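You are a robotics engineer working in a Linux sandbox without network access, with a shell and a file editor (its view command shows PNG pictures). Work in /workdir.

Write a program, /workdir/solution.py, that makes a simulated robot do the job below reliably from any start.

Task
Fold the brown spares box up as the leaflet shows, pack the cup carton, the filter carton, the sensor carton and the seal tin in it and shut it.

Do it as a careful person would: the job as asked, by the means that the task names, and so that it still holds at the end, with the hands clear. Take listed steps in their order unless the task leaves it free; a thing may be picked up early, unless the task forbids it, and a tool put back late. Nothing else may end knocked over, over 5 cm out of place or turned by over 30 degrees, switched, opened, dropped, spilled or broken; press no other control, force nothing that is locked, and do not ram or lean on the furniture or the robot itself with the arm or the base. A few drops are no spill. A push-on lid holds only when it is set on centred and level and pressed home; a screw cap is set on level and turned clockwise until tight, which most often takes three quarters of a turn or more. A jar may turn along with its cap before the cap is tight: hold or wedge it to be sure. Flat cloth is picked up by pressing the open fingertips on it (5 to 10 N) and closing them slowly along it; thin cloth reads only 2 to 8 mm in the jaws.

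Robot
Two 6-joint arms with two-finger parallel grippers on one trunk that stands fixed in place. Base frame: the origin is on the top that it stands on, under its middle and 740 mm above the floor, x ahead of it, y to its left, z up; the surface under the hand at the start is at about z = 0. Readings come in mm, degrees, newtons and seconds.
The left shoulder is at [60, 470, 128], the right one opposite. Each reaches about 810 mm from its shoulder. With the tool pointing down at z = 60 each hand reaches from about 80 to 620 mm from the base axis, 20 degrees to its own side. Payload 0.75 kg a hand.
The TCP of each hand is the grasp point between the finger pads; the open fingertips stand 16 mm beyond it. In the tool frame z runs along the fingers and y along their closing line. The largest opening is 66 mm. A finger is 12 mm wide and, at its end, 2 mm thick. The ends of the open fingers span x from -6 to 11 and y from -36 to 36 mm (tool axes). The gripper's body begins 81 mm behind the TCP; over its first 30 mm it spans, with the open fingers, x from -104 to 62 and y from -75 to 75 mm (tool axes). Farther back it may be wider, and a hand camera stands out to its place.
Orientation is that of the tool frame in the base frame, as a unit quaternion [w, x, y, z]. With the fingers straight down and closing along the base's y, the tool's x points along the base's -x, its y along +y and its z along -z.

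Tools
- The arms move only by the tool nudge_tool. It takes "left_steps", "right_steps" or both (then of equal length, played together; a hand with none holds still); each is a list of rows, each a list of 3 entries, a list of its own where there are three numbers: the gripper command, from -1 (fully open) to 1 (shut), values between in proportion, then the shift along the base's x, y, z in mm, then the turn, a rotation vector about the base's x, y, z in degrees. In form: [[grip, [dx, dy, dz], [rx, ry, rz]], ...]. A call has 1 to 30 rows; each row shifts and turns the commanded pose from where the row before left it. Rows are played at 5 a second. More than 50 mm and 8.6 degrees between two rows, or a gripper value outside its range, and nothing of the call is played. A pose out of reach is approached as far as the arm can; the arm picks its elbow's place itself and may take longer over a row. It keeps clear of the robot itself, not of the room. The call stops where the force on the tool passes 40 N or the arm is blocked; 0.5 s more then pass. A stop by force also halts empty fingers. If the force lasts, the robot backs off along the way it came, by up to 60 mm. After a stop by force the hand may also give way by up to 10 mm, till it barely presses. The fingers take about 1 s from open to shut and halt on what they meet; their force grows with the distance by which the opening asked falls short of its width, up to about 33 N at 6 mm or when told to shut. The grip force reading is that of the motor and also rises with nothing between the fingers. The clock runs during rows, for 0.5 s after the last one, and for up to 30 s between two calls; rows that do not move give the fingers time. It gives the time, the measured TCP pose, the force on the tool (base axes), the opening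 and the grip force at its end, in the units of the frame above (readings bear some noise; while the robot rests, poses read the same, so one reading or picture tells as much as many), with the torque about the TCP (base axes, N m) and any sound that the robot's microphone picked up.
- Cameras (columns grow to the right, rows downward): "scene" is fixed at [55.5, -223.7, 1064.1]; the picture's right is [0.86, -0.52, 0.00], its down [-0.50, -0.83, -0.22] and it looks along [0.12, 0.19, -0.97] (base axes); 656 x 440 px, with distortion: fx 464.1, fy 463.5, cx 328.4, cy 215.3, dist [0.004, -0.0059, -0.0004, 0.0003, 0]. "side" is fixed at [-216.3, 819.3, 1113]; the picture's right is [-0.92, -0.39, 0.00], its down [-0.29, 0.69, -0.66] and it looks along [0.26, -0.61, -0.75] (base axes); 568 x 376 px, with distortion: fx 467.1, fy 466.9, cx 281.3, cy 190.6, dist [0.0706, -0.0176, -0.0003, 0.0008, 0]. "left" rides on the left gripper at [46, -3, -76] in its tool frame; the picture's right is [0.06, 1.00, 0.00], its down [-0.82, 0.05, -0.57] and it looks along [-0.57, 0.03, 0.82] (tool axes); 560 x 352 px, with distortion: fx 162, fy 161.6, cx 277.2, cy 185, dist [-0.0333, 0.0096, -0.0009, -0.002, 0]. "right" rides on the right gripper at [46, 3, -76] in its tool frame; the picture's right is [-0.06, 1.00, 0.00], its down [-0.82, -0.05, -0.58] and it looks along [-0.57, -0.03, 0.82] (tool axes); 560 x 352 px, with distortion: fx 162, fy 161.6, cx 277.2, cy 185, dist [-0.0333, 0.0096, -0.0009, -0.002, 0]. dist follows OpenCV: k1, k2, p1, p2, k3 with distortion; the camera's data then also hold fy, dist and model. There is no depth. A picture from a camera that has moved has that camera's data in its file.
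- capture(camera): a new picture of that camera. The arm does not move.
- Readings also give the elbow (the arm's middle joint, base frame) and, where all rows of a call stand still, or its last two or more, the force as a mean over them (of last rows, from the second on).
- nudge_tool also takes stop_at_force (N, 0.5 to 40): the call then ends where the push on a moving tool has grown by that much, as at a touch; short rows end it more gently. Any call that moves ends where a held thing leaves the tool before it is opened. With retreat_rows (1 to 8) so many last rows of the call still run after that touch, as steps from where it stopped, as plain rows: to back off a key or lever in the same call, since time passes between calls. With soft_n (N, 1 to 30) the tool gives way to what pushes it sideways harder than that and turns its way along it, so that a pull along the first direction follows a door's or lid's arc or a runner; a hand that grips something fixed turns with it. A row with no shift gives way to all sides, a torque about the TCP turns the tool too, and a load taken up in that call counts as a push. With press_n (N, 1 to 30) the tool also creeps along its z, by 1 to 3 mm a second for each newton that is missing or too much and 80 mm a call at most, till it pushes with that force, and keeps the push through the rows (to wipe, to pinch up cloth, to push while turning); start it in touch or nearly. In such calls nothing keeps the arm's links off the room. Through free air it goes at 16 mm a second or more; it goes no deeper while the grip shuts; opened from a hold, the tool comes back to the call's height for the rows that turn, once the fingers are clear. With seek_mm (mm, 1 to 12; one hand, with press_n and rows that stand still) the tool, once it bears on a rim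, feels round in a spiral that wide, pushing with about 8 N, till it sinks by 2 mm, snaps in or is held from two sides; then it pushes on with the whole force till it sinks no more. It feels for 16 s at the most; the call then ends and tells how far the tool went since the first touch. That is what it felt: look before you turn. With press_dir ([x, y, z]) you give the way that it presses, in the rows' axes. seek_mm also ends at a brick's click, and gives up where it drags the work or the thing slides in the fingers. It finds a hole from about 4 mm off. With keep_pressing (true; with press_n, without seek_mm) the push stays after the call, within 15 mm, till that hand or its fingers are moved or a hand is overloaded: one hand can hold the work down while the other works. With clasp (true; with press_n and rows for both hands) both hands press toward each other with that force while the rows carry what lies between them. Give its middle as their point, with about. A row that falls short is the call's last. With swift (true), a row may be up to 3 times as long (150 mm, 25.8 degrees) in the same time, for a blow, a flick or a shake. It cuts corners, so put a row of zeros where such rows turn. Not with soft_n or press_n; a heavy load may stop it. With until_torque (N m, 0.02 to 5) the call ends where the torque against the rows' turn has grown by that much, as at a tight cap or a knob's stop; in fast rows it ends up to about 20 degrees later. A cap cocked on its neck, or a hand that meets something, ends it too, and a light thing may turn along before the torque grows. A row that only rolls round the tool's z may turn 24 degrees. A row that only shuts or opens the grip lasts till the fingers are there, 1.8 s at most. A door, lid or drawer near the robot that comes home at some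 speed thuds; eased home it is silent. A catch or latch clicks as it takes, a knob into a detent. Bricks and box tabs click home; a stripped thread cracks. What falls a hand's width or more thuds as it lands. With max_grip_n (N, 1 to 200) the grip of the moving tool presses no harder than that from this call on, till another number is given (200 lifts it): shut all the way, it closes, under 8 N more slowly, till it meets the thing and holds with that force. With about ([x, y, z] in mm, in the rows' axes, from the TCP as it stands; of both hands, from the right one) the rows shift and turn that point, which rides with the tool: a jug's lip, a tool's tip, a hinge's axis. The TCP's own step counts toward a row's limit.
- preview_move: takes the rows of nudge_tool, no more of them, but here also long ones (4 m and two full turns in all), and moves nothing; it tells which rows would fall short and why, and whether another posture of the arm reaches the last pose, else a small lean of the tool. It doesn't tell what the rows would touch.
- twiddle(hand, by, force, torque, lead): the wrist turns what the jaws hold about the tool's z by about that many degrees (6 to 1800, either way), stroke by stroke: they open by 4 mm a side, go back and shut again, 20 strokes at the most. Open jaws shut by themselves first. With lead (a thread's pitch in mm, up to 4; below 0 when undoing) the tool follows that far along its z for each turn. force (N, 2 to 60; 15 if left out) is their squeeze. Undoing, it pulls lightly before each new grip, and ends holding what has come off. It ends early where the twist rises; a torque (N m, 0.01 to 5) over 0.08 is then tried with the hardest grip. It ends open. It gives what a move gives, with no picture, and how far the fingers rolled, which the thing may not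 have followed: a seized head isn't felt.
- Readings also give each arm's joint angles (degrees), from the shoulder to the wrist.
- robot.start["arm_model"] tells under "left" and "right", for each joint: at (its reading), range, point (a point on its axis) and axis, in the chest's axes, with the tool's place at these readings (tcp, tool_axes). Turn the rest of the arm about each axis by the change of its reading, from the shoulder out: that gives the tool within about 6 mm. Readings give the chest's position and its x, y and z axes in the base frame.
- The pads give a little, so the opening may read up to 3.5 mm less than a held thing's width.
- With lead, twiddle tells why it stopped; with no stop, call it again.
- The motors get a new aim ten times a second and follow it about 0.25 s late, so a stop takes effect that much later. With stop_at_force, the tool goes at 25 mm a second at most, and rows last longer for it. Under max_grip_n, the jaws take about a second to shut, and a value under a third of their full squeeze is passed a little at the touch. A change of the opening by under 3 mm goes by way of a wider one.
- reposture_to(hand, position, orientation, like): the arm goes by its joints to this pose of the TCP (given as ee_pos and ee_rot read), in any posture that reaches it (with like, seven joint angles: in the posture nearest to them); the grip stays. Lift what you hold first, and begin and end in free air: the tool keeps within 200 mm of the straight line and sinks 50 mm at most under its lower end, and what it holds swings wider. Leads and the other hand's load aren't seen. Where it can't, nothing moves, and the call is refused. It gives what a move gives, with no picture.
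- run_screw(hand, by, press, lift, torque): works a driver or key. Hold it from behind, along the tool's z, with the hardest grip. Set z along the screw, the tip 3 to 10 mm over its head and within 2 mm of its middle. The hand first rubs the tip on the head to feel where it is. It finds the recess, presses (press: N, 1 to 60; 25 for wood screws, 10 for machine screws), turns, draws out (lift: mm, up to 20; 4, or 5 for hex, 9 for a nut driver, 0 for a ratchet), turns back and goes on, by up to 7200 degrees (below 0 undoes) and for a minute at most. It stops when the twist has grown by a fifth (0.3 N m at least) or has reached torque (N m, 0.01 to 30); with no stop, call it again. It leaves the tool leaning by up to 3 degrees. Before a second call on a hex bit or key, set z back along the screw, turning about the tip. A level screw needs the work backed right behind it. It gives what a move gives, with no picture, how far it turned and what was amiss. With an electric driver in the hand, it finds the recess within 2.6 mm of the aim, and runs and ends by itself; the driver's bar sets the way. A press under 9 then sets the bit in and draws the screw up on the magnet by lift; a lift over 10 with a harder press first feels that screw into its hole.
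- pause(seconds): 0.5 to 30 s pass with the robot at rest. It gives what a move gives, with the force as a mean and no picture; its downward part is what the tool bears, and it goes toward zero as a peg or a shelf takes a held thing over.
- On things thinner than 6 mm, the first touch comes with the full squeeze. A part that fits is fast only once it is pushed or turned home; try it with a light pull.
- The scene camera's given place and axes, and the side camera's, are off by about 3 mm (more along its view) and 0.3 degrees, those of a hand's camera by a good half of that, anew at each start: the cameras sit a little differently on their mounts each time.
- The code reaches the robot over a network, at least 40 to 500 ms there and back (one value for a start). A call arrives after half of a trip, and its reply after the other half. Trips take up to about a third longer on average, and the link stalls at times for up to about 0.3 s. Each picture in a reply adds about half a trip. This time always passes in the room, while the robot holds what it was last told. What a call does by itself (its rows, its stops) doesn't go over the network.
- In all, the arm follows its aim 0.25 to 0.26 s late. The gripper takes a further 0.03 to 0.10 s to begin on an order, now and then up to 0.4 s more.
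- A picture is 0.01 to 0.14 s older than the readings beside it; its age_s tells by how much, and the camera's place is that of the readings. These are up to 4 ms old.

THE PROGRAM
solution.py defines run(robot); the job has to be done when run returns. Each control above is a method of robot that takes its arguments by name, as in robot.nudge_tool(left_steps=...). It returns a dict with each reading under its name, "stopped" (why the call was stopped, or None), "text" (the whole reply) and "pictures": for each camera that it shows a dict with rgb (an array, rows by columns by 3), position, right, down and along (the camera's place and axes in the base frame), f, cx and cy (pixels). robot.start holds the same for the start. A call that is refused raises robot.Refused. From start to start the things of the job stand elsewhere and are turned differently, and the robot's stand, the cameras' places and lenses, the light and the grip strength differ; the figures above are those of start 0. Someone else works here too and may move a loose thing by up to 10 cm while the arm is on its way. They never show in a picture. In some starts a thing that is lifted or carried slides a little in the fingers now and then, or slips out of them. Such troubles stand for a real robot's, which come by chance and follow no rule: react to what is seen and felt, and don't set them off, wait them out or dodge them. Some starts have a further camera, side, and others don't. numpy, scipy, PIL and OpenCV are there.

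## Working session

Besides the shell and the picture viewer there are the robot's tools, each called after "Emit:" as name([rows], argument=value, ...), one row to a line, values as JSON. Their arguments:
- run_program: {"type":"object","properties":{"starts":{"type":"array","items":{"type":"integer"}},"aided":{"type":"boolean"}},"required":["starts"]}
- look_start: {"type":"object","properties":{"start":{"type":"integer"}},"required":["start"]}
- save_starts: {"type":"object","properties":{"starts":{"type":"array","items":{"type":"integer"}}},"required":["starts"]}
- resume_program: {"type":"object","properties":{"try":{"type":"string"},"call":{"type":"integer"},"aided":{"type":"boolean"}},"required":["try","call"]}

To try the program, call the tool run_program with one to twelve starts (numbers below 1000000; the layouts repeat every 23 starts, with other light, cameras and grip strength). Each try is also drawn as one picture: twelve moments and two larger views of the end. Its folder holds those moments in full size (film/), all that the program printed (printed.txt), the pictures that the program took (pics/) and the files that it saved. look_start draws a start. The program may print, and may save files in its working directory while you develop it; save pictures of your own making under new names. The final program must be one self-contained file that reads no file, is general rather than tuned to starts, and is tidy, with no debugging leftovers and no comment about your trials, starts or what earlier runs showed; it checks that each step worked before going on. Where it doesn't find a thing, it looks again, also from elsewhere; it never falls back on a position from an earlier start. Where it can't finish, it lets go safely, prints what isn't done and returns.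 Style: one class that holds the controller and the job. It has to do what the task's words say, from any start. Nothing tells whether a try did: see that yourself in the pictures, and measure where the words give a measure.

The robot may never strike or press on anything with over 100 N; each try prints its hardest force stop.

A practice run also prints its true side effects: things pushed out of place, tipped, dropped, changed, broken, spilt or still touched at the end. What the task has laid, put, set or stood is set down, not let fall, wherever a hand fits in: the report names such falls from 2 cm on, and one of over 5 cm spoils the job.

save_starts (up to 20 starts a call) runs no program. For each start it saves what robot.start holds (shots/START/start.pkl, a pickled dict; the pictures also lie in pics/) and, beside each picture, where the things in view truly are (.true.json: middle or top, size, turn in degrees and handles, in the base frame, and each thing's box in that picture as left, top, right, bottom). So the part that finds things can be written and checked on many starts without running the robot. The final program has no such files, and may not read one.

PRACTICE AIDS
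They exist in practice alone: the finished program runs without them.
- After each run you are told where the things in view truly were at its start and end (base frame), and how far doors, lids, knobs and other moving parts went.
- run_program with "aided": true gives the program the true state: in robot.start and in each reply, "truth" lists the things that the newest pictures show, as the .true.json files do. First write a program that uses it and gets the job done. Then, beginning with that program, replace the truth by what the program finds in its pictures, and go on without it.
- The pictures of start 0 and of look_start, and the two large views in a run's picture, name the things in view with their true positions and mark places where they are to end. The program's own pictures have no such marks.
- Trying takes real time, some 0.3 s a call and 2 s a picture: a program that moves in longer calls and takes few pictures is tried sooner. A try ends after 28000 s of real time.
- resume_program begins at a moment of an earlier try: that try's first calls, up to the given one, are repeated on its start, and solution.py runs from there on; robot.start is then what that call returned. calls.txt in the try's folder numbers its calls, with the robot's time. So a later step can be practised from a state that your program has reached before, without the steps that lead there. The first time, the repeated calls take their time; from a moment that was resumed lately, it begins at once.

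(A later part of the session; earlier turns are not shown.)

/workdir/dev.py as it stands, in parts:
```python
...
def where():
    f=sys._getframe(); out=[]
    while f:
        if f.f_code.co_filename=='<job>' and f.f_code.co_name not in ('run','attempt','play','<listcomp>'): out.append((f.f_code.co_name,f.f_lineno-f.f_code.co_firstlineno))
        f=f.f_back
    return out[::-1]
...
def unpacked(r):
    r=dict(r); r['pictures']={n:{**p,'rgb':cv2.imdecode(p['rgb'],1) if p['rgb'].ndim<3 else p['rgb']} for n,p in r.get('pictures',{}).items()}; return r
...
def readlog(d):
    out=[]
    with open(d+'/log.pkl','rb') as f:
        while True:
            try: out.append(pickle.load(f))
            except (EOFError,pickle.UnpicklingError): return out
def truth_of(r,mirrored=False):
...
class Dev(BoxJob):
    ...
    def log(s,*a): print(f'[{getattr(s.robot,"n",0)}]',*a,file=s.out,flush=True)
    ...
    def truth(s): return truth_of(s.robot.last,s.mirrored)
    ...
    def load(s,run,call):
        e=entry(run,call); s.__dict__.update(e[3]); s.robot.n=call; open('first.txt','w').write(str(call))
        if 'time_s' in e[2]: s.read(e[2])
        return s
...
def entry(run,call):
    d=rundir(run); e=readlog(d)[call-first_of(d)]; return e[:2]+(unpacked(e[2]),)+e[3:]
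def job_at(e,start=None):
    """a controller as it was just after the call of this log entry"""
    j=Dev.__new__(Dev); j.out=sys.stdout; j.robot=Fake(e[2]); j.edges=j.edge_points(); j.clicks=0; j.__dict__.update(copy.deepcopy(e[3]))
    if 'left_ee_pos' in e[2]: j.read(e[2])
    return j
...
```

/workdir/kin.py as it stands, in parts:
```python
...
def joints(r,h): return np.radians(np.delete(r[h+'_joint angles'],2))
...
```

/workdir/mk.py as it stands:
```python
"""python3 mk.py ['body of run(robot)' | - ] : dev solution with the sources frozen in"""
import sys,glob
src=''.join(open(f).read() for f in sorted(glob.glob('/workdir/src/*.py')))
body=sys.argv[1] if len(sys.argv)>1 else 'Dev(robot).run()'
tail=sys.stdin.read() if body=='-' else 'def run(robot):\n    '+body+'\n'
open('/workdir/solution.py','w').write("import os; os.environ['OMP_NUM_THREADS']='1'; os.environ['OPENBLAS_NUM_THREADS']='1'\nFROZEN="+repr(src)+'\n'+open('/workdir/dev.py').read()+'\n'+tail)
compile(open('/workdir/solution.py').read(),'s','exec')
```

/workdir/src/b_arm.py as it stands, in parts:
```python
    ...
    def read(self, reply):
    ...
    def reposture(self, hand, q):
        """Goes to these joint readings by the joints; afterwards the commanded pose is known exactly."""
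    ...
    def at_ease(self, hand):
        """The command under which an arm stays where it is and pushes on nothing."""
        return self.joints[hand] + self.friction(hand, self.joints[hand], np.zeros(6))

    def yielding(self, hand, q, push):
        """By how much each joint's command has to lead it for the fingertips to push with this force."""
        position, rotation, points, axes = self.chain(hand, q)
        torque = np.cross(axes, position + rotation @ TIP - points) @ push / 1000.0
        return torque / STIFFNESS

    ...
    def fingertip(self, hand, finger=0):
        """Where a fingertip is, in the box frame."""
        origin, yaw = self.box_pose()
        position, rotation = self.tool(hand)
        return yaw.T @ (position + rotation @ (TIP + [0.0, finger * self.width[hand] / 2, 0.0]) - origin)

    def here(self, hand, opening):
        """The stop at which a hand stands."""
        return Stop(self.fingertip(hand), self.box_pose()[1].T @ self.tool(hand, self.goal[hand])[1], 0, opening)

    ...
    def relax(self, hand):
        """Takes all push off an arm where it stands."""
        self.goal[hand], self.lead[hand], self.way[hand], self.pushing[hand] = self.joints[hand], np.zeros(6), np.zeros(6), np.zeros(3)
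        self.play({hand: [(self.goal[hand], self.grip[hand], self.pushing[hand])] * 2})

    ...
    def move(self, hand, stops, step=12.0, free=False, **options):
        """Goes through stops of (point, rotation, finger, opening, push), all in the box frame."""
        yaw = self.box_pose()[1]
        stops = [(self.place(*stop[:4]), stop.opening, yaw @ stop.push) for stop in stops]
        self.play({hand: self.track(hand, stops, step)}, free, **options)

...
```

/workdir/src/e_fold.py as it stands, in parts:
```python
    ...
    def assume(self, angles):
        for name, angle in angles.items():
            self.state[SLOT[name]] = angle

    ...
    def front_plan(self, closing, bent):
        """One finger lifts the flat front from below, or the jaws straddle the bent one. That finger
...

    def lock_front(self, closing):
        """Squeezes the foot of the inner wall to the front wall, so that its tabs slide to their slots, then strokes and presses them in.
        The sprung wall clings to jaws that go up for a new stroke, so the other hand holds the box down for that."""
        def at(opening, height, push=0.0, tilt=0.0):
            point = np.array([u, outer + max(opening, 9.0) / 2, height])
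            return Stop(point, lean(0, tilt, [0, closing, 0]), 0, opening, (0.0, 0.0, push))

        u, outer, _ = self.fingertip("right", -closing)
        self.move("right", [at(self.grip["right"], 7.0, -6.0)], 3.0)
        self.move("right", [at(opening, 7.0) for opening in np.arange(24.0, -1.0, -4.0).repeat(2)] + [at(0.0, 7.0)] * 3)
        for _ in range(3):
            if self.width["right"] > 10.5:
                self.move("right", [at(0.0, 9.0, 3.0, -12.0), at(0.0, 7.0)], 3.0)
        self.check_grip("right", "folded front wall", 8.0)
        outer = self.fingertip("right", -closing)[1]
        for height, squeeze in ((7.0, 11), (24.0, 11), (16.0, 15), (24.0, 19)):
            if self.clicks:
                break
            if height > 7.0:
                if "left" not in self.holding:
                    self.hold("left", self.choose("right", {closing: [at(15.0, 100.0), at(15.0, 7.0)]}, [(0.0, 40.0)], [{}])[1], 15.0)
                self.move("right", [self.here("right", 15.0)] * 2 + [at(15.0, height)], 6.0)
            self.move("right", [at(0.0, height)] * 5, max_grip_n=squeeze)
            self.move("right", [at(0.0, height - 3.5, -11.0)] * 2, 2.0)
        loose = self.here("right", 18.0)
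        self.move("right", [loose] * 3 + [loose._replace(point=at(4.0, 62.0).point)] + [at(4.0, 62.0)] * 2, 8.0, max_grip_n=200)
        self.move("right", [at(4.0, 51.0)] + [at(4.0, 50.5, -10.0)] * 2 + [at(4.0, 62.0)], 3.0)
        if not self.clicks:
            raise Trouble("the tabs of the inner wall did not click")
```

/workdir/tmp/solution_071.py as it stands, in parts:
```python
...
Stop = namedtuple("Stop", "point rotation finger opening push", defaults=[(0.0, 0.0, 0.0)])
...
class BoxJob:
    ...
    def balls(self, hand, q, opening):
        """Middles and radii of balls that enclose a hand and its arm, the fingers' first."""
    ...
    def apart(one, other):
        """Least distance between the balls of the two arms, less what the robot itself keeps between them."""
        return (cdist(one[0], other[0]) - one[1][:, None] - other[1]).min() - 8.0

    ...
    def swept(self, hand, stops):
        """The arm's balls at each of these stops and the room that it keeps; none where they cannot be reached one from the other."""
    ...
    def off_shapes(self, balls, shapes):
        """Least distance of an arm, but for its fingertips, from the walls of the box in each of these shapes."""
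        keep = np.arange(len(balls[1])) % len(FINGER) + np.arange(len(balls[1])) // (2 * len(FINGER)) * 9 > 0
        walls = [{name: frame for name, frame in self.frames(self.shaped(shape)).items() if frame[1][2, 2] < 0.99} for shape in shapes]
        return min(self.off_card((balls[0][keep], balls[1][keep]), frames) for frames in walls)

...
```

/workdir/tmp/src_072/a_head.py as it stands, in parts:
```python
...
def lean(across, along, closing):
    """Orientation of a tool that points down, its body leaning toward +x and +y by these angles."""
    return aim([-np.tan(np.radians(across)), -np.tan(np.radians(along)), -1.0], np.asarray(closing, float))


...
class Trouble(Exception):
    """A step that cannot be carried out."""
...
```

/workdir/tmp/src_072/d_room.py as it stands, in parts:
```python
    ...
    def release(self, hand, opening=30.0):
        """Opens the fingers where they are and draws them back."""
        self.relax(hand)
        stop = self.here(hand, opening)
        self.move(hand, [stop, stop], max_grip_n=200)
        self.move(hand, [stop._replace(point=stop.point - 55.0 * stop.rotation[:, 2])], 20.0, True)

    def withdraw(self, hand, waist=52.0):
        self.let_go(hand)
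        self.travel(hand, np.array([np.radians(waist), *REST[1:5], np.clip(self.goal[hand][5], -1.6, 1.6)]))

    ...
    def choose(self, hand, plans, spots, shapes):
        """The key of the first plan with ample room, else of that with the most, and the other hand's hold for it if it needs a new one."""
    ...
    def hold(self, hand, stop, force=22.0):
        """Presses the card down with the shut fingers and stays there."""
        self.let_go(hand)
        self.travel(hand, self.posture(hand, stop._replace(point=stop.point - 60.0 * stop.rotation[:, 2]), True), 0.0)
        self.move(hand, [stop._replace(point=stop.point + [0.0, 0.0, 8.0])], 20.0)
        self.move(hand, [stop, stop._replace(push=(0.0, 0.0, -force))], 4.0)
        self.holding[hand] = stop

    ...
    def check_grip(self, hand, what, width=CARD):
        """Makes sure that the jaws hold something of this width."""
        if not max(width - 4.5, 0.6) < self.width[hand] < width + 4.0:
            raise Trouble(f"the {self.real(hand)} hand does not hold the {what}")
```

```bash
cd /workdir && cat > tmp/x1.py <<'E'
def run(robot):
    j=Dev(robot).load("072_start231",294); self=j; closing=1
    def show(tag):
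        t=j.truth(); j.log(tag,'tip',j.fingertip('right'),'w',j.width['right'],'g',j.robot.last.get('right_grasp_force'),'Fz',round(j.force['right'][2]),[round(t.get(k,0)) for k in ('front','rim','inner')],'box',t['box'],j.clicks)
    def at(opening, height, push=0.0, tilt=0.0):
        return Stop(np.array([u, outer + max(opening, 9.0) / 2, height]), lean(0, tilt, [0, closing, 0]), 0, opening, (0.0, 0.0, push))
    u, outer, _ = self.fingertip("right", -closing); show('start')
    for z,w0 in ((20,24),(20,36),(14,36),(7,32),(7,36)):
        j.move('right',[at(j.grip['right'],z)],3.0)
        if w0>24: j.move('right',[at(w0,z)]*2,3.0)
        show(f'at {z} {w0}')
        j.move("right", [at(o, z) for o in np.arange(w0-4, -1.0, -4.0).repeat(2)] + [at(0.0, z)] * 3); show('  shut')
        if j.clicks or j.width['right']>18: break
        j.move('right',[at(24,z)]*3,3.0)
    self.hold("left", self.choose("right", {closing: [at(15.0, 100.0), at(15.0, 7.0)]}, [(0.0, 40.0)], [{}])[1], 15.0); show('held')
    j.relax('left'); j.log('left F',j.force['left'])
    w=j.width['right']+6
    self.move("right", [self.here("right", w)] * 2 + [at(w, 26.0)], 6.0); show('up')
    j.move("right", [at(o, 24) for o in np.arange(w-4, -1.0, -4.0).repeat(2)] + [at(0.0, 24)] * 3); show('  shut')
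    self.move("right", [at(0.0, 24)] * 5, max_grip_n=11); show('  light')
    self.move("right", [at(0.0, 24 - 3.5, -11.0)] * 2, 2.0); show('  stroke')
E
python3 mk.py - < tmp/x1.py
```

```text
(no output)
```

Emit:
resume_program(try="072_start231", call=294, aided=true)

```text
start 231: the program ran to its end; ended at 574 s after 12 calls; force stops 0; side effects: sb box front is still touched; sb box inner is still touched; picture: runs/077_start231/film.png
truly, at the start (base frame, mm): brown spares box middle [163.0, 87.0, 2.0], turned 0.0 degrees; cup carton middle [127.0, -287.0, 15.0], turned -174.0 degrees; brown spares box inside top [163.0, 88.0, 3.0], turned 0.0 degrees; filter carton middle [40.0, -291.0, 14.0], turned 177.0 degrees; sensor carton middle [124.0, -202.0, 14.0], turned 179.0 degrees; seal tin middle [37.0, -204.0, 14.0], turned -178.0 degrees; brown spares box right lid wing middle [273.0, 276.0, 2.0], turned to 0.0 degrees (shut 90.0, open 0.0); brown spares box lid flap middle [163.0, 359.0, 2.0], turned to 0.0 degrees (shut 90.0, open 0.0); brown spares box lid middle [163.0, 273.0, 2.0], turned to 0.0 degrees (shut 90.0, open 0.0); brown spares box right back ear middle [283.0, 182.0, 2.0], turned to 0.0 degrees (shut 90.0, open 0.0); spares tray middle [82.0, -245.0, 6.0], turned -178.0 degrees; leaflet middle [471.0, 80.0, 133.0], turned -73.0 degrees; brown spares box back wall middle [163.0, 182.0, 2.0], turned to -0.0 degrees (shut 90.0, open 0.0); brown spares box left lid wing middle [53.0, 276.0, 2.0], turned to 0.0 degrees (shut 90.0, open 0.0); brown spares box right side middle [284.0, 87.0, 2.0], turned to 0.0 degrees (shut 90.0, open 0.0)
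truly, at the end (base frame, mm): brown spares box middle [194.0, 76.0, 2.0], turned 11.0 degrees; cup carton middle [127.0, -287.0, 15.0], turned -174.0 degrees; brown spares box inside top [194.0, 78.0, 3.0], turned 11.0 degrees; filter carton middle [40.0, -291.0, 14.0], turned 177.0 degrees; sensor carton middle [124.0, -202.0, 14.0], turned 179.0 degrees; seal tin middle [37.0, -204.0, 14.0], turned -178.0 degrees; brown spares box right front ear middle [274.0, 22.0, 26.0], turned to 89.6 degrees (shut 90.0, open 0.0); brown spares box back wall middle [175.0, 170.0, 2.0], turned to -0.0 degrees (shut 90.0, open 0.0); brown spares box inner wall middle [207.0, 12.0, 27.0], turned to 99.9 degrees (shut 90.0, open 0.0); brown spares box front wall middle [208.0, 6.0, 26.0], turned to 89.6 degrees (shut 90.0, open 0.0); brown spares box wall top middle [208.0, 9.0, 50.0], turned to 80.6 degrees (shut 90.0, open 0.0); brown spares box left back ear middle [111.0, 134.0, 26.0], turned to 80.4 degrees (shut 90.0, open 0.0); brown spares box right back ear middle [248.0, 161.0, 26.0], turned to 80.4 degrees (shut 90.0, open 0.0); brown spares box right side middle [289.0, 95.0, 26.0], turned to 89.6 degrees (shut 90.0, open 0.0); brown spares box left side middle [99.0, 57.0, 26.0], turned to 89.5 degrees (shut 90.0, open 0.0); brown spares box lid middle [157.0, 259.0, 2.0], turned to 0.0 degrees (shut 90.0, open 0.0)
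truly, parts that move: brown spares box right lid wing turns from 90 (shut) to 0 (open) degrees: 0 at the start, 0 to 0.4 on the way, 0.3 at the end; brown spares box lid flap turns from 90 (shut) to 0 (open) degrees: 0 at the start, 0 to 0.3 on the way, 0.3 at the end; brown spares box lid turns from 90 (shut) to 0 (open) degrees: 0 at the start, 0 to 1.9 on the way, 0 at the end; brown spares box right back ear turns from 90 (shut) to 0 (open) degrees: 0 at the start, -21.1 to 138.3 on the way, 80.4 at the end; brown spares box back wall turns from 90 (shut) to 0 (open) degrees: -0 at the start, -0.8 to 2.2 on the way, -0 at the end; brown spares box left lid wing turns from 90 (shut) to 0 (open) degrees: 0 at the start, 0 to 0.2 on the way, 0.2 at the end; brown spares box right side turns from 90 (shut) to 0 (open) degrees: 0 at the start, -0.1 to 143.8 on the way, 89.6 at the end; brown spares box left back ear turns from 90 (shut) to 0 (open) degrees: 0 at the start, -17.1 to 138.3 on the way, 80.4 at the end
```

```bash
cd /workdir && cat $(ls -d runs/* | tail -1)/out.txt | cut -c1-200
```

```text
[294] start tip [ 49.1 -64.9  16.7] w 24.7 g 4.2 Fz 0 [89, 96, 61] box [191.0, 80.0, 11.0, 0, 2.0] 0
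[295] at 20 24 tip [ 48.3 -64.7  17.7] w 26.9 g 3.1 Fz -1 [88, 96, 57] box [190.0, 79.0, 11.0, 0, 2.0] 0
[296]   shut tip [ 49.9 -72.7  20.7] w 19.2 g 19.9 Fz -1 [89, 88, 74] box [193.0, 74.0, 11.0, 1, 3.0] 0
[296] choose right 16.0 1 [ 0. 40.]
[301] held tip [ 50.1 -75.2  22.2] w 8.3 g 22.8 Fz -6 [90, 71, 110] box [192.0, 76.0, 12.0, 2, 4.0] 0
[302] left F [-2.4  0.3 -3.1]
[303] up tip [ 48.5 -72.6  22.4] w 14.7 g 0.2 Fz -1 [90, 76, 102] box [192.0, 77.0, 12.0, 0, 2.0] 0
[304]   shut tip [ 49.6 -75.7  21.8] w 8.3 g 23.1 Fz 0 [90, 78, 102] box [194.0, 77.0, 12.0, 0, 2.0] 0
[305]   light tip [ 49.9 -75.8  21.7] w 8.9 g 12.5 Fz 0 [90, 78, 102] box [194.0, 77.0, 12.0, 0, 2.0] 0
[306]   stroke tip [ 49.4 -76.4  16. ] w 9.0 g 11.4 Fz 12 [90, 81, 100] box [194.0, 76.0, 11.0, 0, 2.0] 2
```

```bash
cd /workdir && cat > tmp/e.py <<'E'
s=open('src/e_fold.py').read()
i=s.index('    def lock_front')
s=s[:i]+'''    def lock_front(self, closing):
        """Squeezes the inner wall to the front wall, so that its tabs slide to their slots, then strokes and presses them in.
        The sprung wall clings to jaws that shift their grip, so the other hand holds the box down for that."""
        def at(opening, height, push=0.0, tilt=0.0):
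            point = np.array([u, outer + max(opening, 9.0) / 2, height])
            return Stop(point, lean(0, tilt, [0, closing, 0]), 0, opening, (0.0, 0.0, push))

        u, outer, _ = self.fingertip("right", -closing)
        for height, squeeze in ((13.0, 11), (22.0, 11), (7.0, 15), (24.0, 19)):
            self.move("right", [at(self.grip["right"], height)], 3.0, max_grip_n=200)
            openings = np.arange(self.grip["right"] - 4.0, 3.0, -4.0).repeat(2)
            self.move("right", [at(opening, height) for opening in (*openings, 0.0, 0.0, 0.0, 0.0)])
            for _ in range(3):
                if self.width["right"] > 10.5:
                    self.move("right", [at(0.0, height + 2.0, 3.0, -12.0), at(0.0, height)], 3.0)
            if self.width["right"] < 12.0:
                self.check_grip("right", "folded front wall", 8.0)
                outer = self.fingertip("right", -closing)[1]
                self.move("right", [at(0.0, height)] * 5, max_grip_n=squeeze)
                self.move("right", [at(0.0, height - 3.5, -11.0)] * 2, 2.0)
            if not self.clicks and "left" not in self.holding:
                self.hold("left", self.choose("right", {closing: [at(15.0, 100.0), at(15.0, 7.0)]}, [(0.0, 40.0)], [{}])[1], 15.0)
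                self.relax("left")
            self.move("right", [self.here("right", self.width["right"] + (9.0 if self.clicks else 6.0))] * 3)
            if self.clicks:
                break
        self.move("right", [self.here("right", self.grip["right"])._replace(point=at(4.0, 62.0).point)] + [at(4.0, 62.0)] * 2, 8.0, max_grip_n=200)
        self.move("right", [at(4.0, 51.0)] + [at(4.0, 50.5, -10.0)] * 2 + [at(4.0, 62.0)], 3.0)
        if not self.clicks:
            raise Trouble("the tabs of the inner wall did not click")
'''
open('src/e_fold.py','w').write(s)
E
python3 tmp/e.py; cat > tmp/x2.py <<'E'
def run(robot):
    j=Dev(robot); e=entry("072_start231",294); j.__dict__.update(e[3]); j.read(robot.start)
    b=truth_of(robot.start)["box"]; j.assume({"box":[b[0]+4,b[1]-.5,b[2]]})
    j.grip["right"]=27.0
    for h in HANDS: j.reposture(h,j.at_ease(h))
    move=j.move
    def m(h,*a,**k):
        move(h,*a,**k); t=j.truth()
        if h=='right': j.log(where()[-1][1] if where() else '','tip',j.fingertip('right'),'w',j.width['right'],'g',j.robot.last.get('right_grasp_force'),'Fz',round(j.force['right'][2]),[round(t.get(k,0)) for k in ('front','rim','inner')],'box',t['box'],j.clicks)
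    j.move=m
    u, outer, _ = j.fingertip("right", -1)
    at=lambda o,h: Stop(np.array([u, outer + max(o, 9.0) / 2, h]), lean(0, 0, [0, 1, 0]), 0, o)
    j.move('right',[at(34,6)]*3,3.0); j.move('right',[at(0,6)]*8); j.move('right',[j.here('right',j.width['right']+3)]*3)
    try: j.lock_front(1)
    except Trouble as t: j.log("TROUBLE",t)
E
python3 mk.py - < tmp/x2.py
```

```text
(no output)
```

Emit:
resume_program(try="071_start231", call=293, aided=true)

```text
start 231: the program ran to its end; ended at 628 s after 32 calls; force stops 0; side effects: sb box is still touched; sb box front is still touched; sb box inner is still touched; picture: runs/078_start231/film.png
truly, at the start (base frame, mm): brown spares box middle [163.0, 87.0, 2.0], turned 0.0 degrees; cup carton middle [127.0, -287.0, 15.0], turned -174.0 degrees; brown spares box inside top [163.0, 88.0, 3.0], turned 0.0 degrees; filter carton middle [40.0, -291.0, 14.0], turned 177.0 degrees; sensor carton middle [124.0, -202.0, 14.0], turned 179.0 degrees; seal tin middle [37.0, -204.0, 14.0], turned -178.0 degrees; brown spares box right lid wing middle [273.0, 276.0, 2.0], turned to 0.0 degrees (shut 90.0, open 0.0); brown spares box lid flap middle [163.0, 359.0, 2.0], turned to 0.0 degrees (shut 90.0, open 0.0); brown spares box lid middle [163.0, 273.0, 2.0], turned to 0.0 degrees (shut 90.0, open 0.0); brown spares box right back ear middle [283.0, 182.0, 2.0], turned to 0.0 degrees (shut 90.0, open 0.0); spares tray middle [82.0, -245.0, 6.0], turned -178.0 degrees; leaflet middle [471.0, 80.0, 133.0], turned -73.0 degrees; brown spares box back wall middle [163.0, 182.0, 2.0], turned to -0.0 degrees (shut 90.0, open 0.0); brown spares box left lid wing middle [53.0, 276.0,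 2.0], turned to 0.0 degrees (shut 90.0, open 0.0); brown spares box right side middle [284.0, 87.0, 2.0], turned to 0.0 degrees (shut 90.0, open 0.0)
truly, at the end (base frame, mm): brown spares box middle [193.0, 88.0, 14.0], turned 8.0 degrees; cup carton middle [127.0, -287.0, 15.0], turned -174.0 degrees; brown spares box inside top [193.0, 90.0, 16.0], turned 8.0 degrees; filter carton middle [40.0, -291.0, 14.0], turned 177.0 degrees; sensor carton middle [124.0, -202.0, 14.0], turned 179.0 degrees; seal tin middle [37.0, -204.0, 14.0], turned -178.0 degrees; brown spares box back wall middle [179.0, 182.0, 3.0], turned to 8.2 degrees (shut 90.0, open 0.0); brown spares box wall top middle [201.0, 29.0, 74.0], turned to 62.6 degrees (shut 90.0, open 0.0); brown spares box inner wall middle [201.0, 29.0, 52.0], turned to 116.6 degrees (shut 90.0, open 0.0); brown spares box front wall middle [202.0, 22.0, 50.0], turned to 90.3 degrees (shut 90.0, open 0.0); brown spares box left back ear middle [112.0, 153.0, 27.0], turned to 80.6 degrees (shut 90.0, open 0.0); brown spares box right back ear middle [252.0, 173.0, 28.0], turned to 80.1 degrees (shut 90.0, open 0.0); brown spares box right side middle [288.0, 106.0, 39.0], turned to 88.2 degrees (shut 90.0, open 0.0); brown spares box left side middle [96.0, 78.0, 37.0], turned to 88.2 degrees (shut 90.0, open 0.0); brown spares box lid middle [166.0, 271.0, 2.0], turned to 0.9 degrees (shut 90.0, open 0.0); brown spares box left lid wing middle [57.0, 259.0, 2.0], turned to 0.7 degrees (shut 90.0, open 0.0)
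truly, parts that move: brown spares box right lid wing turns from 90 (shut) to 0 (open) degrees: 0 at the start, 0 to 0.4 on the way, 0.4 at the end; brown spares box lid flap turns from 90 (shut) to 0 (open) degrees: 0 at the start, 0 to 0 on the way, 0 at the end; brown spares box lid turns from 90 (shut) to 0 (open) degrees: 0 at the start, 0 to 1.1 on the way, 0.9 at the end; brown spares box right back ear turns from 90 (shut) to 0 (open) degrees: 0 at the start, 0 to 80.4 on the way, 80.1 at the end; brown spares box back wall turns from 90 (shut) to 0 (open) degrees: -0 at the start, -0.4 to 9.4 on the way, 8.2 at the end; brown spares box left lid wing turns from 90 (shut) to 0 (open) degrees: 0 at the start, 0 to 0.7 on the way, 0.7 at the end; brown spares box right side turns from 90 (shut) to 0 (open) degrees: 0 at the start, 0 to 88.6 on the way, 88.2 at the end; brown spares box front wall turns from 90 (shut) to 0 (open) degrees: 88.4 at the start, 87.3 to 90.3 on the way, 90.3 at the end
```

```bash
cd /workdir && cat $(ls -d runs/* | tail -1)/out.txt | cut -c1-200
```

```text
[3]  tip [ 46.8 -56.9   5.4] w 34.3 g 1.9 Fz 1 [87, 67, 82] box [193.0, 95.0, 9.0, 0, 2.0] 0
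[4]  tip [ 47.2 -71.3   6.3] w 8.6 g 16.3 Fz 1 [90, 71, 110] box [194.0, 93.0, 9.0, 0, 2.0] 0
[5]  tip [ 46.7 -70.8   7. ] w 10.5 g 2.3 Fz -2 [90, 69, 109] box [193.0, 93.0, 9.0, 0, 2.0] 0
[6] 9 tip [ 45.3 -68.3  15.7] w 10.0 g 3.4 Fz -4 [90, 69, 110] box [192.0, 95.0, 9.0, 2, 6.0] 0
[7] 11 tip [ 43.8 -71.7  14.6] w 8.6 g 10.7 Fz 0 [90, 69, 111] box [191.0, 92.0, 8.0, 1, 6.0] 0
[8] 18 tip [ 43.8 -71.6  15.9] w 8.6 g 10.6 Fz 0 [90, 69, 111] box [191.0, 92.0, 8.0, 1, 7.0] 0
[9] 19 tip [ 43.1 -72.6   7.8] w 8.6 g 11.2 Fz 18 [90, 70, 110] box [191.0, 91.0, 8.0, 0, 2.0] 0
[9] choose right 16.0 1 [ 0. 40.]
[15] 23 tip [ 40.6 -72.4   8.5] w 14.6 g 0.0 Fz -3 [90, 74, 104] box [191.0, 91.0, 8.0, 0, 2.0] 0
[16] 9 tip [ 44.4 -69.1  18.5] w 14.9 g 0.8 Fz -2 [90, 74, 104] box [192.0, 92.0, 9.0, 1, 3.0] 0
[17] 11 tip [ 44.4 -71.2  20.3] w 8.8 g 13.5 Fz -1 [90, 74, 106] box [192.0, 92.0, 9.0, 1, 3.0] 0
[18] 18 tip [ 44.9 -71.   20.4] w 8.8 g 13.9 Fz -4 [90, 74, 106] box [192.0, 92.0, 9.0, 1, 3.0] 0
[19] 19 tip [ 44.8 -71.8  16.7] w 8.7 g 13.5 Fz 15 [90, 74, 106] box [192.0, 92.0, 9.0, 0, 2.0] 0
[20] 23 tip [ 41.9 -71.1  17.2] w 14.6 g 0.0 Fz -2 [90, 73, 106] box [192.0, 91.0, 9.0, 0, 2.0] 0
[21] 9 tip [ 44.2 -67.3   6.7] w 14.7 g 0.5 Fz 0 [90, 73, 106] box [191.0, 94.0, 9.0, 0, 2.0] 0
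[22] 11 tip [ 45.4 -71.2   7.1] w 8.7 g 12.0 Fz 0 [90, 73, 108] box [193.0, 93.0, 9.0, 0, 3.0] 0
[23] 18 tip [ 45.6 -71.3   7.5] w 8.4 g 16.3 Fz 0 [90, 72, 108] box [193.0, 92.0, 9.0, 0, 3.0] 0
[24] 19 tip [ 45.4 -71.6   5.1] w 8.4 g 16.4 Fz 21 [90, 73, 108] box [193.0, 92.0, 9.0, 0, 2.0] 0
[25] 23 tip [ 46.4 -67.9   9. ] w 15.0 g 0.2 Fz -5 [90, 72, 107] box [193.0, 93.0, 9.0, 0, 2.0] 0
[26] 9 tip [ 45.3 -67.3  25.3] w 15.0 g 0.2 Fz -8 [90, 72, 107] box [193.0, 94.0, 9.0, 0, 2.0] 0
[27] 11 tip [ 46.4 -71.   25.2] w 8.3 g 23.1 Fz 0 [90, 72, 108] box [194.0, 93.0, 9.0, 0, 2.0] 0
[28] 18 tip [ 46.6 -70.9  25.5] w 8.3 g 22.4 Fz 0 [90, 72, 108] box [195.0, 94.0, 9.0, 0, 2.0] 0
[29] 19 tip [ 46.6 -70.9  24.3] w 8.3 g 22.8 Fz 22 [90, 72, 109] box [195.0, 94.0, 9.0, 0, 2.0] 0
[30] 23 tip [ 47.4 -69.5  28.6] w 12.5 g 4.2 Fz -7 [90, 63, 109] box [195.0, 93.0, 9.0, 1, 3.0] 0
[31] 26 tip [ 43.4 -70.4  54.3] w 10.3 g 14.7 Fz -13 [90, 61, 116] box [194.0, 88.0, 7.0, 10, 15.0] 0
[32] 27 tip [ 43.1 -70.8  53. ] w 9.9 g 13.3 Fz -12 [90, 63, 117] box [193.0, 88.0, 8.0, 9, 14.0] 0
[32] TROUBLE the tabs of the inner wall did not click
```

```bash
cd /workdir && cat > tmp/lk.py <<'E'
import sys; sys.path.insert(0,'/workdir')
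from dev import *
for d in sorted(glob.glob('runs/*')):
    if int(d[5:8])<int(sys.argv[1]) or not os.path.exists(d+'/log.pkl'): continue
    L=readlog(d); out=[]; seen={}; first=None
    for i,e in enumerate(L):
        r=e[2]
        if e[3] is None: continue
        seen.update(truth_of(r,e[3]['mirrored']))
        if any(w[0]=='fold_front' for w in e[4]) and first is None: first=f"{seen.get('side+')}/{seen.get('side-')} e{seen.get('front ear+')}/{seen.get('front ear-')}"
        if any(w[0]=='lock_front' for w in e[4]) and e[0]=='nudge_tool':
            t=truth_of(r,e[3]['mirrored']); ln=[w[1] for w in e[4] if w[0]=='lock_front'][0]
            if ln in (19,) or not out: out.append(f"s{t.get('side+')}/{t.get('side-')} f{t.get('front')} r{t.get('rim')}+{t.get('inner')}"+'*'*r['text'].count('click'))
    if out: print(d[5:8],d[14:],first,'||',' | '.join(out))
E
python3 tmp/lk.py 70
```

```text
070 189 85.2/86.7 e80.6/80.5 || s90.2/90.5 f88.7 r96.7+62.3 | s89.7/90.2 f89.7 r80.5+100.0**
070 213 84.0/84.4 e80.3/81.1 || s90.3/90.5 f88.9 r97.0+61.6 | s89.7/89.8 f89.6 r80.3+100.2**
070 221 86.2/85.1 e79.9/81.3 || s90.5/90.5 f88.9 r97.3+61.2 | s90.2/90.1 f89.6 r80.4+100.1**
070 222 84.6/84.9 e80.3/80.4 || s90.8/90.5 f88.7 r97.0+61.8 | s90.2/90.0 f89.9 r72.8+107.5 | s90.1/89.9 f89.6 r80.7+99.7**
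070 223 83.6/84.5 e80.4/79.4 || s90.0/90.0 f88.7 r96.7+61.8 | s89.2/89.4 f90.0 r80.3+100.2**
070 224 87.2/87.0 e80.8/81.7 || s90.3/90.5 f88.7 r97.1+61.6 | s90.1/90.2 f89.8 r75.0+105.3 | s90.1/90.2 f89.6 r80.2+100.2**
070 225 85.0/85.2 e80.1/79.6 || s89.4/89.4 f88.7 r92.6+66.7 | s89.1/89.1 f89.8 r73.5+106.8 | s89.1/89.1 f89.6 r80.7+99.8**
070 226 85.4/86.5 e80.3/79.5 || s90.8/90.5 f88.7 r97.4+61.3 | s90.3/90.3 f89.8 r73.5+106.8 | s90.1/90.1 f89.6 r80.6+99.8**
070 307 86.3/84.6 e80.2/78.9 || s90.0/90.0 f88.7 r96.8+60.8 | s89.6/89.4 f89.7 r76.7+103.6 | s89.6/89.4 f89.6 r80.2+100.2**
070 309 86.0/83.8 e80.1/80.6 || s90.7/90.5 f88.7 r96.5+62.4 | s90.2/89.7 f89.9 r72.7+107.5 | s90.2/89.6 f90.3 r80.1+100.3**
070 310 85.5/84.1 e80.4/80.5 || s90.7/90.5 f88.7 r96.8+62.1 | s90.2/89.8 f89.6 r80.5+99.9**
070 316 84.5/85.4 e80.9/80.6 || s90.6/90.5 f89.1 r97.0+61.4 | s90.0/90.1 f89.6 r79.8+100.6 | s89.9/90.0 f89.9 r80.3+100.2
072 230 83.4/84.5 e80.3/80.9 || s90.0/90.0 f88.7 r96.2+63.0 | s89.4/89.6 f89.9 r72.6+107.6 | s89.3/89.5 f89.6 r80.7+99.7**
072 231 85.4/84.3 e80.8/80.2 || s90.0/90.0 f88.7 r96.4+61.8 | s89.6/89.5 f89.9 r72.3+107.8 | s89.6/89.4 f89.6 r80.5+99.9**
076 231 None || s88.0/88.0 f88.0 r68.5+88.8
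078 231 None || s88.3/88.3 f89.9 r68.8+110.0 | s88.3/88.3 f90.0 r69.8+110.2 | s88.5/88.5 f89.9 r73.7+106.5 | s88.5/88.5 f90.0 r72.6+107.6 | s88.4/88.4 f89.9 r71.6+108.6
```

```bash
cd /workdir && cat > tmp/x3.py <<'E'
def run(robot):
    j=Dev(robot); e=entry("072_start231",277); j.__dict__.update(e[3]); j.read(robot.start)
    b=truth_of(robot.start)["box"]; j.log('est',j.state[SLOT['box']],'true',b,truth_of(robot.start)); j.assume({"box":[b[0]+3.5,b[1]-.6,b[2]]})
    j.log('left tip',j.fingertip('left'),j.width['left'],j.force['left'],'right tip',j.fingertip('right'))
    j.goal['left']=j.joints['left']; j.order['left']=j.at_ease('left')+j.yielding('left',j.joints['left'],np.array([0,0,-18.]))
    j.reposture('right',j.at_ease('right'))
    move=j.move
    def m(h,*a,**k):
        move(h,*a,**k); t=j.truth()
        j.log(h[0],where()[-1][1] if where() else '','tip',j.fingertip('right',1),'w',j.width['right'],'F',j.force['right'].round(),[round(t.get(k,0),1) for k in ('front','rim','inner','side+','side-')],t['box'],j.clicks)
    j.move=m
    stops=j.front_plan(1,False); self=j
    self.assume({"front": 52.0, "rim": 46.0, "inner": 38.0})
    for stop in stops[6:]: self.move("right", [stop], 6.0)
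    self.relax("right"); self.release("left", 20.0); self.withdraw("left")
    try: j.lock_front(1)
    except Trouble as t: j.log("TROUBLE",t)
E
python3 mk.py - < tmp/x3.py
```

```text
(no output)
```

Emit:
resume_program(try="071_start231", call=275, aided=true)

```text
start 231: the program ran to its end; ended at 600 s after 46 calls; force stops 0; side effects: none; picture: runs/079_start231/film.png
truly, at the start (base frame, mm): brown spares box middle [163.0, 87.0, 2.0], turned 0.0 degrees; cup carton middle [127.0, -287.0, 15.0], turned -174.0 degrees; brown spares box inside top [163.0, 88.0, 3.0], turned 0.0 degrees; filter carton middle [40.0, -291.0, 14.0], turned 177.0 degrees; sensor carton middle [124.0, -202.0, 14.0], turned 179.0 degrees; seal tin middle [37.0, -204.0, 14.0], turned -178.0 degrees; brown spares box right lid wing middle [273.0, 276.0, 2.0], turned to 0.0 degrees (shut 90.0, open 0.0); brown spares box lid flap middle [163.0, 359.0, 2.0], turned to 0.0 degrees (shut 90.0, open 0.0); brown spares box lid middle [163.0, 273.0, 2.0], turned to 0.0 degrees (shut 90.0, open 0.0); brown spares box right back ear middle [283.0, 182.0, 2.0], turned to 0.0 degrees (shut 90.0, open 0.0); spares tray middle [82.0, -245.0, 6.0], turned -178.0 degrees; leaflet middle [471.0, 80.0, 133.0], turned -73.0 degrees; brown spares box back wall middle [163.0, 182.0, 2.0], turned to -0.0 degrees (shut 90.0, open 0.0); brown spares box left lid wing middle [53.0, 276.0, 2.0], turned to 0.0 degrees (shut 90.0, open 0.0); brown spares box right side middle [284.0, 87.0, 2.0], turned to 0.0 degrees (shut 90.0, open 0.0)
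truly, at the end (base frame, mm): brown spares box middle [199.0, 87.0, 2.0], turned 8.0 degrees; cup carton middle [127.0, -287.0, 15.0], turned -174.0 degrees; brown spares box inside top [199.0, 89.0, 3.0], turned 8.0 degrees; filter carton middle [40.0, -291.0, 14.0], turned 177.0 degrees; sensor carton middle [124.0, -202.0, 14.0], turned 179.0 degrees; seal tin middle [37.0, -204.0, 14.0], turned -178.0 degrees; brown spares box back wall middle [186.0, 182.0, 2.0], turned to -0.0 degrees (shut 90.0, open 0.0); brown spares box right front ear middle [276.0, 29.0, 26.0], turned to 89.6 degrees (shut 90.0, open 0.0); brown spares box wall top middle [209.0, 19.0, 50.0], turned to 79.9 degrees (shut 90.0, open 0.0); brown spares box left back ear middle [119.0, 149.0, 26.0], turned to 80.8 degrees (shut 90.0, open 0.0); brown spares box inner wall middle [209.0, 23.0, 27.0], turned to 99.2 degrees (shut 90.0, open 0.0); brown spares box front wall middle [210.0, 16.0, 26.0], turned to 89.5 degrees (shut 90.0, open 0.0); brown spares box right back ear middle [258.0, 169.0, 26.0], turned to 80.4 degrees (shut 90.0, open 0.0); brown spares box right side middle [295.0, 101.0, 26.0], turned to 88.8 degrees (shut 90.0, open 0.0); brown spares box left side middle [104.0, 73.0, 26.0], turned to 88.8 degrees (shut 90.0, open 0.0); brown spares box lid middle [172.0, 271.0, 2.0], turned to -0.0 degrees (shut 90.0, open 0.0)
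truly, parts that move: brown spares box right lid wing turns from 90 (shut) to 0 (open) degrees: 0 at the start, 0 to 0.5 on the way, 0.4 at the end; brown spares box lid flap turns from 90 (shut) to 0 (open) degrees: 0 at the start, 0 to 0.3 on the way, 0.3 at the end; brown spares box lid turns from 90 (shut) to 0 (open) degrees: 0 at the start, 0 to 0.5 on the way, -0 at the end; brown spares box right back ear turns from 90 (shut) to 0 (open) degrees: 0 at the start, -18.7 to 138.5 on the way, 80.4 at the end; brown spares box back wall turns from 90 (shut) to 0 (open) degrees: -0 at the start, -1.6 to 5.6 on the way, -0 at the end; brown spares box left lid wing turns from 90 (shut) to 0 (open) degrees: 0 at the start, 0 to 0.2 on the way, 0.2 at the end; brown spares box right side turns from 90 (shut) to 0 (open) degrees: 0 at the start, 0 to 142.9 on the way, 88.8 at the end; brown spares box left back ear turns from 90 (shut) to 0 (open) degrees: 0 at the start, -18.9 to 139 on the way, 80.8 at the end
```

```bash
cd /workdir && cat $(ls -d runs/* | tail -1)/out.txt | cut -c1-330
```

```text
[0] est [197.9  79.5  12. ] true [196.0, 99.0, 9.0, 0, 2.0] {'front': 22.4, 'rim': 28.0, 'inner': 13.9, 'back': 0.1, 'side+': 89.6, 'front ear+': 82.5, 'back ear+': 80.9, 'wing+': 0.4, 'front ear-': 80.3, 'back ear-': 81.2, 'box': [196.0, 99.0, 9.0, 0, 2.0]}
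[0] left tip [97.8  5.6 31.1] 2.1 [ 2.3 11.9 28.1] right tip [  51.6 -140.1   56.7]
[2] r  tip [  51.7 -114.    68.8] w 0.4 F [ -5. -15.   1.] [43.2, 31.7, 8.9, 91.9, 0] [196.0, 99.0, 9.0, 0, 2.0] 0
[3] r  tip [ 49.8 -96.3  82.4] w 20.1 F [ -7. -14.  -1.] [61.2, 26.7, 6.5, 92.0, 0] [196.0, 99.0, 9.0, 0, 2.0] 0
[4] r  tip [ 50.  -72.8  90.7] w 49.9 F [ -7. -14.   1.] [77.0, 25.6, 6.0, 92.0, 0] [196.0, 99.0, 9.0, 0, 2.0] 0
[5] r  tip [ 49.8 -43.4  80.5] w 63.6 F [ -5. -17.   3.] [90.6, 36.5, 10.9, 92.0, 81.0] [196.0, 99.0, 9.0, 0, 2.0] 0
[6] r  tip [ 49.2 -28.8  56. ] w 55.2 F [ -5. -18.   6.] [90.4, 67.2, 20.9, 92.0, 85.2] [196.0, 99.0, 9.0, 0, 2.0] 0
[7] STOP stopped in row 5 (right hand): the held thing left the tool; the commanded pose is now the measured one [('move', 4)]
[8] STOP stopped in row 1 (right hand): the held thing left the tool; the commanded pose is now the measured one [('move', 4)]
[9] r  tip [ 46.4 -29.9  36.2] w 47.5 F [5. 9. 3.] [88.7, 74.8, 43.6, 91.7, 87.4] [195.0, 98.0, 9.0, 0, 2.0] 0
[10] r  tip [ 48.4 -41.7  19.6] w 43.4 F [ -8. -15.   3.] [88.5, 75.8, 71.4, 91.7, 87.9] [195.0, 98.0, 9.0, 0, 2.0] 0
[11] r  tip [ 49.7 -49.   13.9] w 34.7 F [ -9. -15.   1.] [88.1, 77.7, 82.3, 91.7, 88.2] [195.0, 98.0, 10.0, 0, 2.0] 0
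[12] r  tip [ 50.4 -54.9  11.7] w 26.1 F [-10. -20.  -1.] [88.8, 77.9, 90.4, 91.6, 88.3] [195.0, 98.0, 10.0, 0, 2.0] 0
[15] l 4 tip [ 50.  -56.4   7.9] w 23.0 F [ 6. 19.  1.] [88.4, 73.3, 90.3, 88.3, 88.3] [197.0, 93.0, 9.0, 0, 2.0] 0
[16] l 5 tip [ 50.  -53.3   7.9] w 29.5 F [ 4. 13.  0.] [87.9, 70.8, 85.2, 88.2, 88.2] [198.0, 90.0, 8.0, 0, 2.0] 0
[19] r 9 tip [ 49.1 -57.9  10. ] w 24.7 F [ 8. 22. -2.] [88.3, 67.7, 93.8, 88.3, 88.3] [196.0, 90.0, 8.0, 1, 3.0] 0
[20] STOP stopped in row 8 (right hand): the held thing left the tool; the commanded pose is now the measured one [('lock_front', 11), ('move', 4)]
[21] r 11 tip [ 50.7 -74.2  10.4] w 8.1 F [ 5. 15. -4.] [90.0, 70.8, 109.3, 88.4, 88.4] [197.0, 89.0, 9.0, 0, 2.0] 0
[22] r 18 tip [ 50.7 -74.3  10.7] w 8.1 F [ 5. 13. -4.] [89.9, 70.8, 109.3, 88.4, 88.4] [198.0, 89.0, 9.0, 0, 2.0] 0
[23] r 19 tip [ 50.3 -74.3   9.6] w 8.1 F [ 2.  6. 19.] [90.0, 71.5, 108.7, 88.4, 88.4] [197.0, 89.0, 9.0, 0, 2.0] 0
[23] choose right 17.0 1 [ 0. 40.]
[26] l 4 tip [ 50.3 -74.3   9.4] w 8.1 F [ 1.  5. 20.] [90.0, 74.1, 106.2, 88.5, 88.5] [197.0, 89.0, 9.0, 0, 2.0] 0
[27] l 5 tip [ 50.3 -74.3   9.3] w 8.1 F [ 1.  3. 18.] [90.0, 74.7, 105.6, 88.6, 88.6] [197.0, 89.0, 9.0, 0, 2.0] 0
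[29] r 23 tip [ 53.3 -68.1  11.7] w 14.6 F [ 6. 16. -2.] [89.7, 74.2, 104.7, 88.6, 88.6] [198.0, 89.0, 9.0, 0, 2.0] 0
[30] r 9 tip [ 49.8 -66.6  21.9] w 14.5 F [-2. -6. -7.] [89.7, 74.2, 104.7, 88.6, 88.6] [198.0, 91.0, 9.0, 0, 2.0] 0
[31] r 11 tip [ 49.7 -72.7  22.1] w 8.8 F [ 7. 21.  0.] [89.8, 74.2, 106.1, 88.5, 88.5] [198.0, 90.0, 9.0, 0, 2.0] 0
[32] r 18 tip [ 50.5 -71.7  21.9] w 8.8 F [ -8. -20.   3.] [89.8, 74.1, 106.1, 88.5, 88.5] [199.0, 91.0, 9.0, 0, 2.0] 0
[33] r 19 tip [ 50.3 -71.8  17.1] w 8.8 F [ 0.  2. 14.] [89.8, 74.7, 105.6, 88.6, 88.6] [199.0, 91.0, 9.0, 0, 2.0] 0
[34] r 23 tip [ 51.6 -67.3  20.2] w 14.8 F [-2. -5. -6.] [89.7, 73.8, 105.0, 88.5, 88.5] [199.0, 90.0, 9.0, 0, 2.0] 0
[35] r 9 tip [ 49.3 -68.1   4.7] w 13.9 F [ 5. 11. 13.] [89.7, 73.8, 105.0, 88.5, 88.5] [199.0, 91.0, 9.0, 0, 2.0] 0
[36] r 11 tip [ 50.1 -72.1   5.1] w 8.6 F [ 4. 15. -0.] [89.8, 74.0, 106.2, 88.5, 88.5] [200.0, 91.0, 9.0, 0, 2.0] 0
[37] r 18 tip [ 50.4 -71.8   4.9] w 8.6 F [ -7. -20.   3.] [89.9, 74.0, 106.3, 88.5, 88.5] [200.0, 91.0, 9.0, 0, 2.0] 0
[38] r 19 tip [ 50.5 -71.6   4.7] w 8.6 F [ 5. 14. 23.] [89.9, 74.3, 106.0, 88.5, 88.5] [200.0, 91.0, 9.0, 0, 2.0] 0
[39] r 23 tip [ 51.7 -68.    7.1] w 14.9 F [3. 7. 0.] [89.4, 68.2, 104.8, 88.5, 88.5] [202.0, 89.0, 9.0, 1, 3.0] 0
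[40] r 9 tip [ 49.9 -67.1  19.3] w 15.4 F [-1. -5. -9.] [89.3, 68.2, 104.3, 88.5, 88.5] [200.0, 90.0, 8.0, 6, 8.0] 0
[41] r 11 tip [ 49.8 -73.6  18. ] w 8.8 F [ 8. 25. -4.] [90.0, 70.2, 109.9, 88.5, 88.5] [201.0, 90.0, 8.0, 5, 8.0] 0
[42] r 18 tip [ 48.8 -74.9  17.6] w 8.8 F [ 9. 24. -5.] [89.9, 70.4, 109.7, 88.5, 88.5] [200.0, 88.0, 8.0, 4, 8.0] 0
[43] r 19 tip [ 47.9 -78.2   6.2] w 8.6 F [2. 5. 6.] [90.3, 72.3, 107.9, 88.5, 88.5] [200.0, 86.0, 8.0, 0, 2.0] 0
[44] r 23 tip [ 48.3 -75.6   4.9] w 14.6 F [ 8. 22. -3.] [89.7, 71.9, 106.8, 88.5, 88.5] [200.0, 85.0, 8.0, 0, 2.0] 0
[45] r 26 tip [ 48.7 -75.5  61.1] w 3.0 F [ 2.  2. -7.] [89.7, 71.9, 106.8, 88.5, 88.5] [199.0, 87.0, 8.0, 0, 2.0] 0
[46] r 27 tip [ 48.3 -75.9  60.7] w 3.0 F [ 0.  2. -7.] [89.5, 79.9, 99.2, 88.8, 88.8] [199.0, 87.0, 8.0, 0, 2.0] 2
```

```bash
cd /workdir && cp tmp/solution_071.py solution.py && cat > tmp/t1.py <<'E'
import sys; sys.path.insert(0,'/workdir')
from dev import *
R={}
for d in sorted(glob.glob('runs/067*')+glob.glob('runs/07[02]*')):
    L=readlog(d)
    i=[i for i,e in enumerate(L) if ('lock_front',18) in e[4]][0]
    e=L[i]; j=job_at((e[0],e[1],unpacked(e[2]),e[3])); j.assume({'front':90,'rim':75,'inner':105})
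    other=j.balls('right',j.joints['right'],9.0); y=j.fingertip('right')[1]
    for key in product((-30,-50,-70),(0,-15,-30),(0,15,30,45),range(0,360,45)):
        u,a,b,c=key
        s=Stop(np.array([u,y,52.]),lean(a,b,[np.cos(np.radians(c)),np.sin(np.radians(c)),0]),0,0.)
        sw,room=j.swept('left',[s._replace(point=s.point+[0,10,40]),s])
        R.setdefault(key,[]).append(min(room,*[j.apart(x,other) for x in sw],j.off_shapes(sw[0],[{}])) if sw else -99)
print(len(R[key]), j.here('right',0).rotation)
for k in sorted(R,key=lambda k:-min(R[k]))[:25]: print(k,round(min(R[k])),round(np.median(R[k])))
E
python3 tmp/t1.py
```

```text
Traceback (most recent call last):
  File "/workdir/tmp/t1.py", line 12, in <module>
    sw,room=j.swept('left',[s._replace(point=s.point+[0,10,40]),s])
            ~~~~~~~^^^^^^^^^^^^^^^^^^^^^^^^^^^^^^^^^^^^^^^^^^^^^^^^
AttributeError: 'tuple' object has no attribute 'foot'
```

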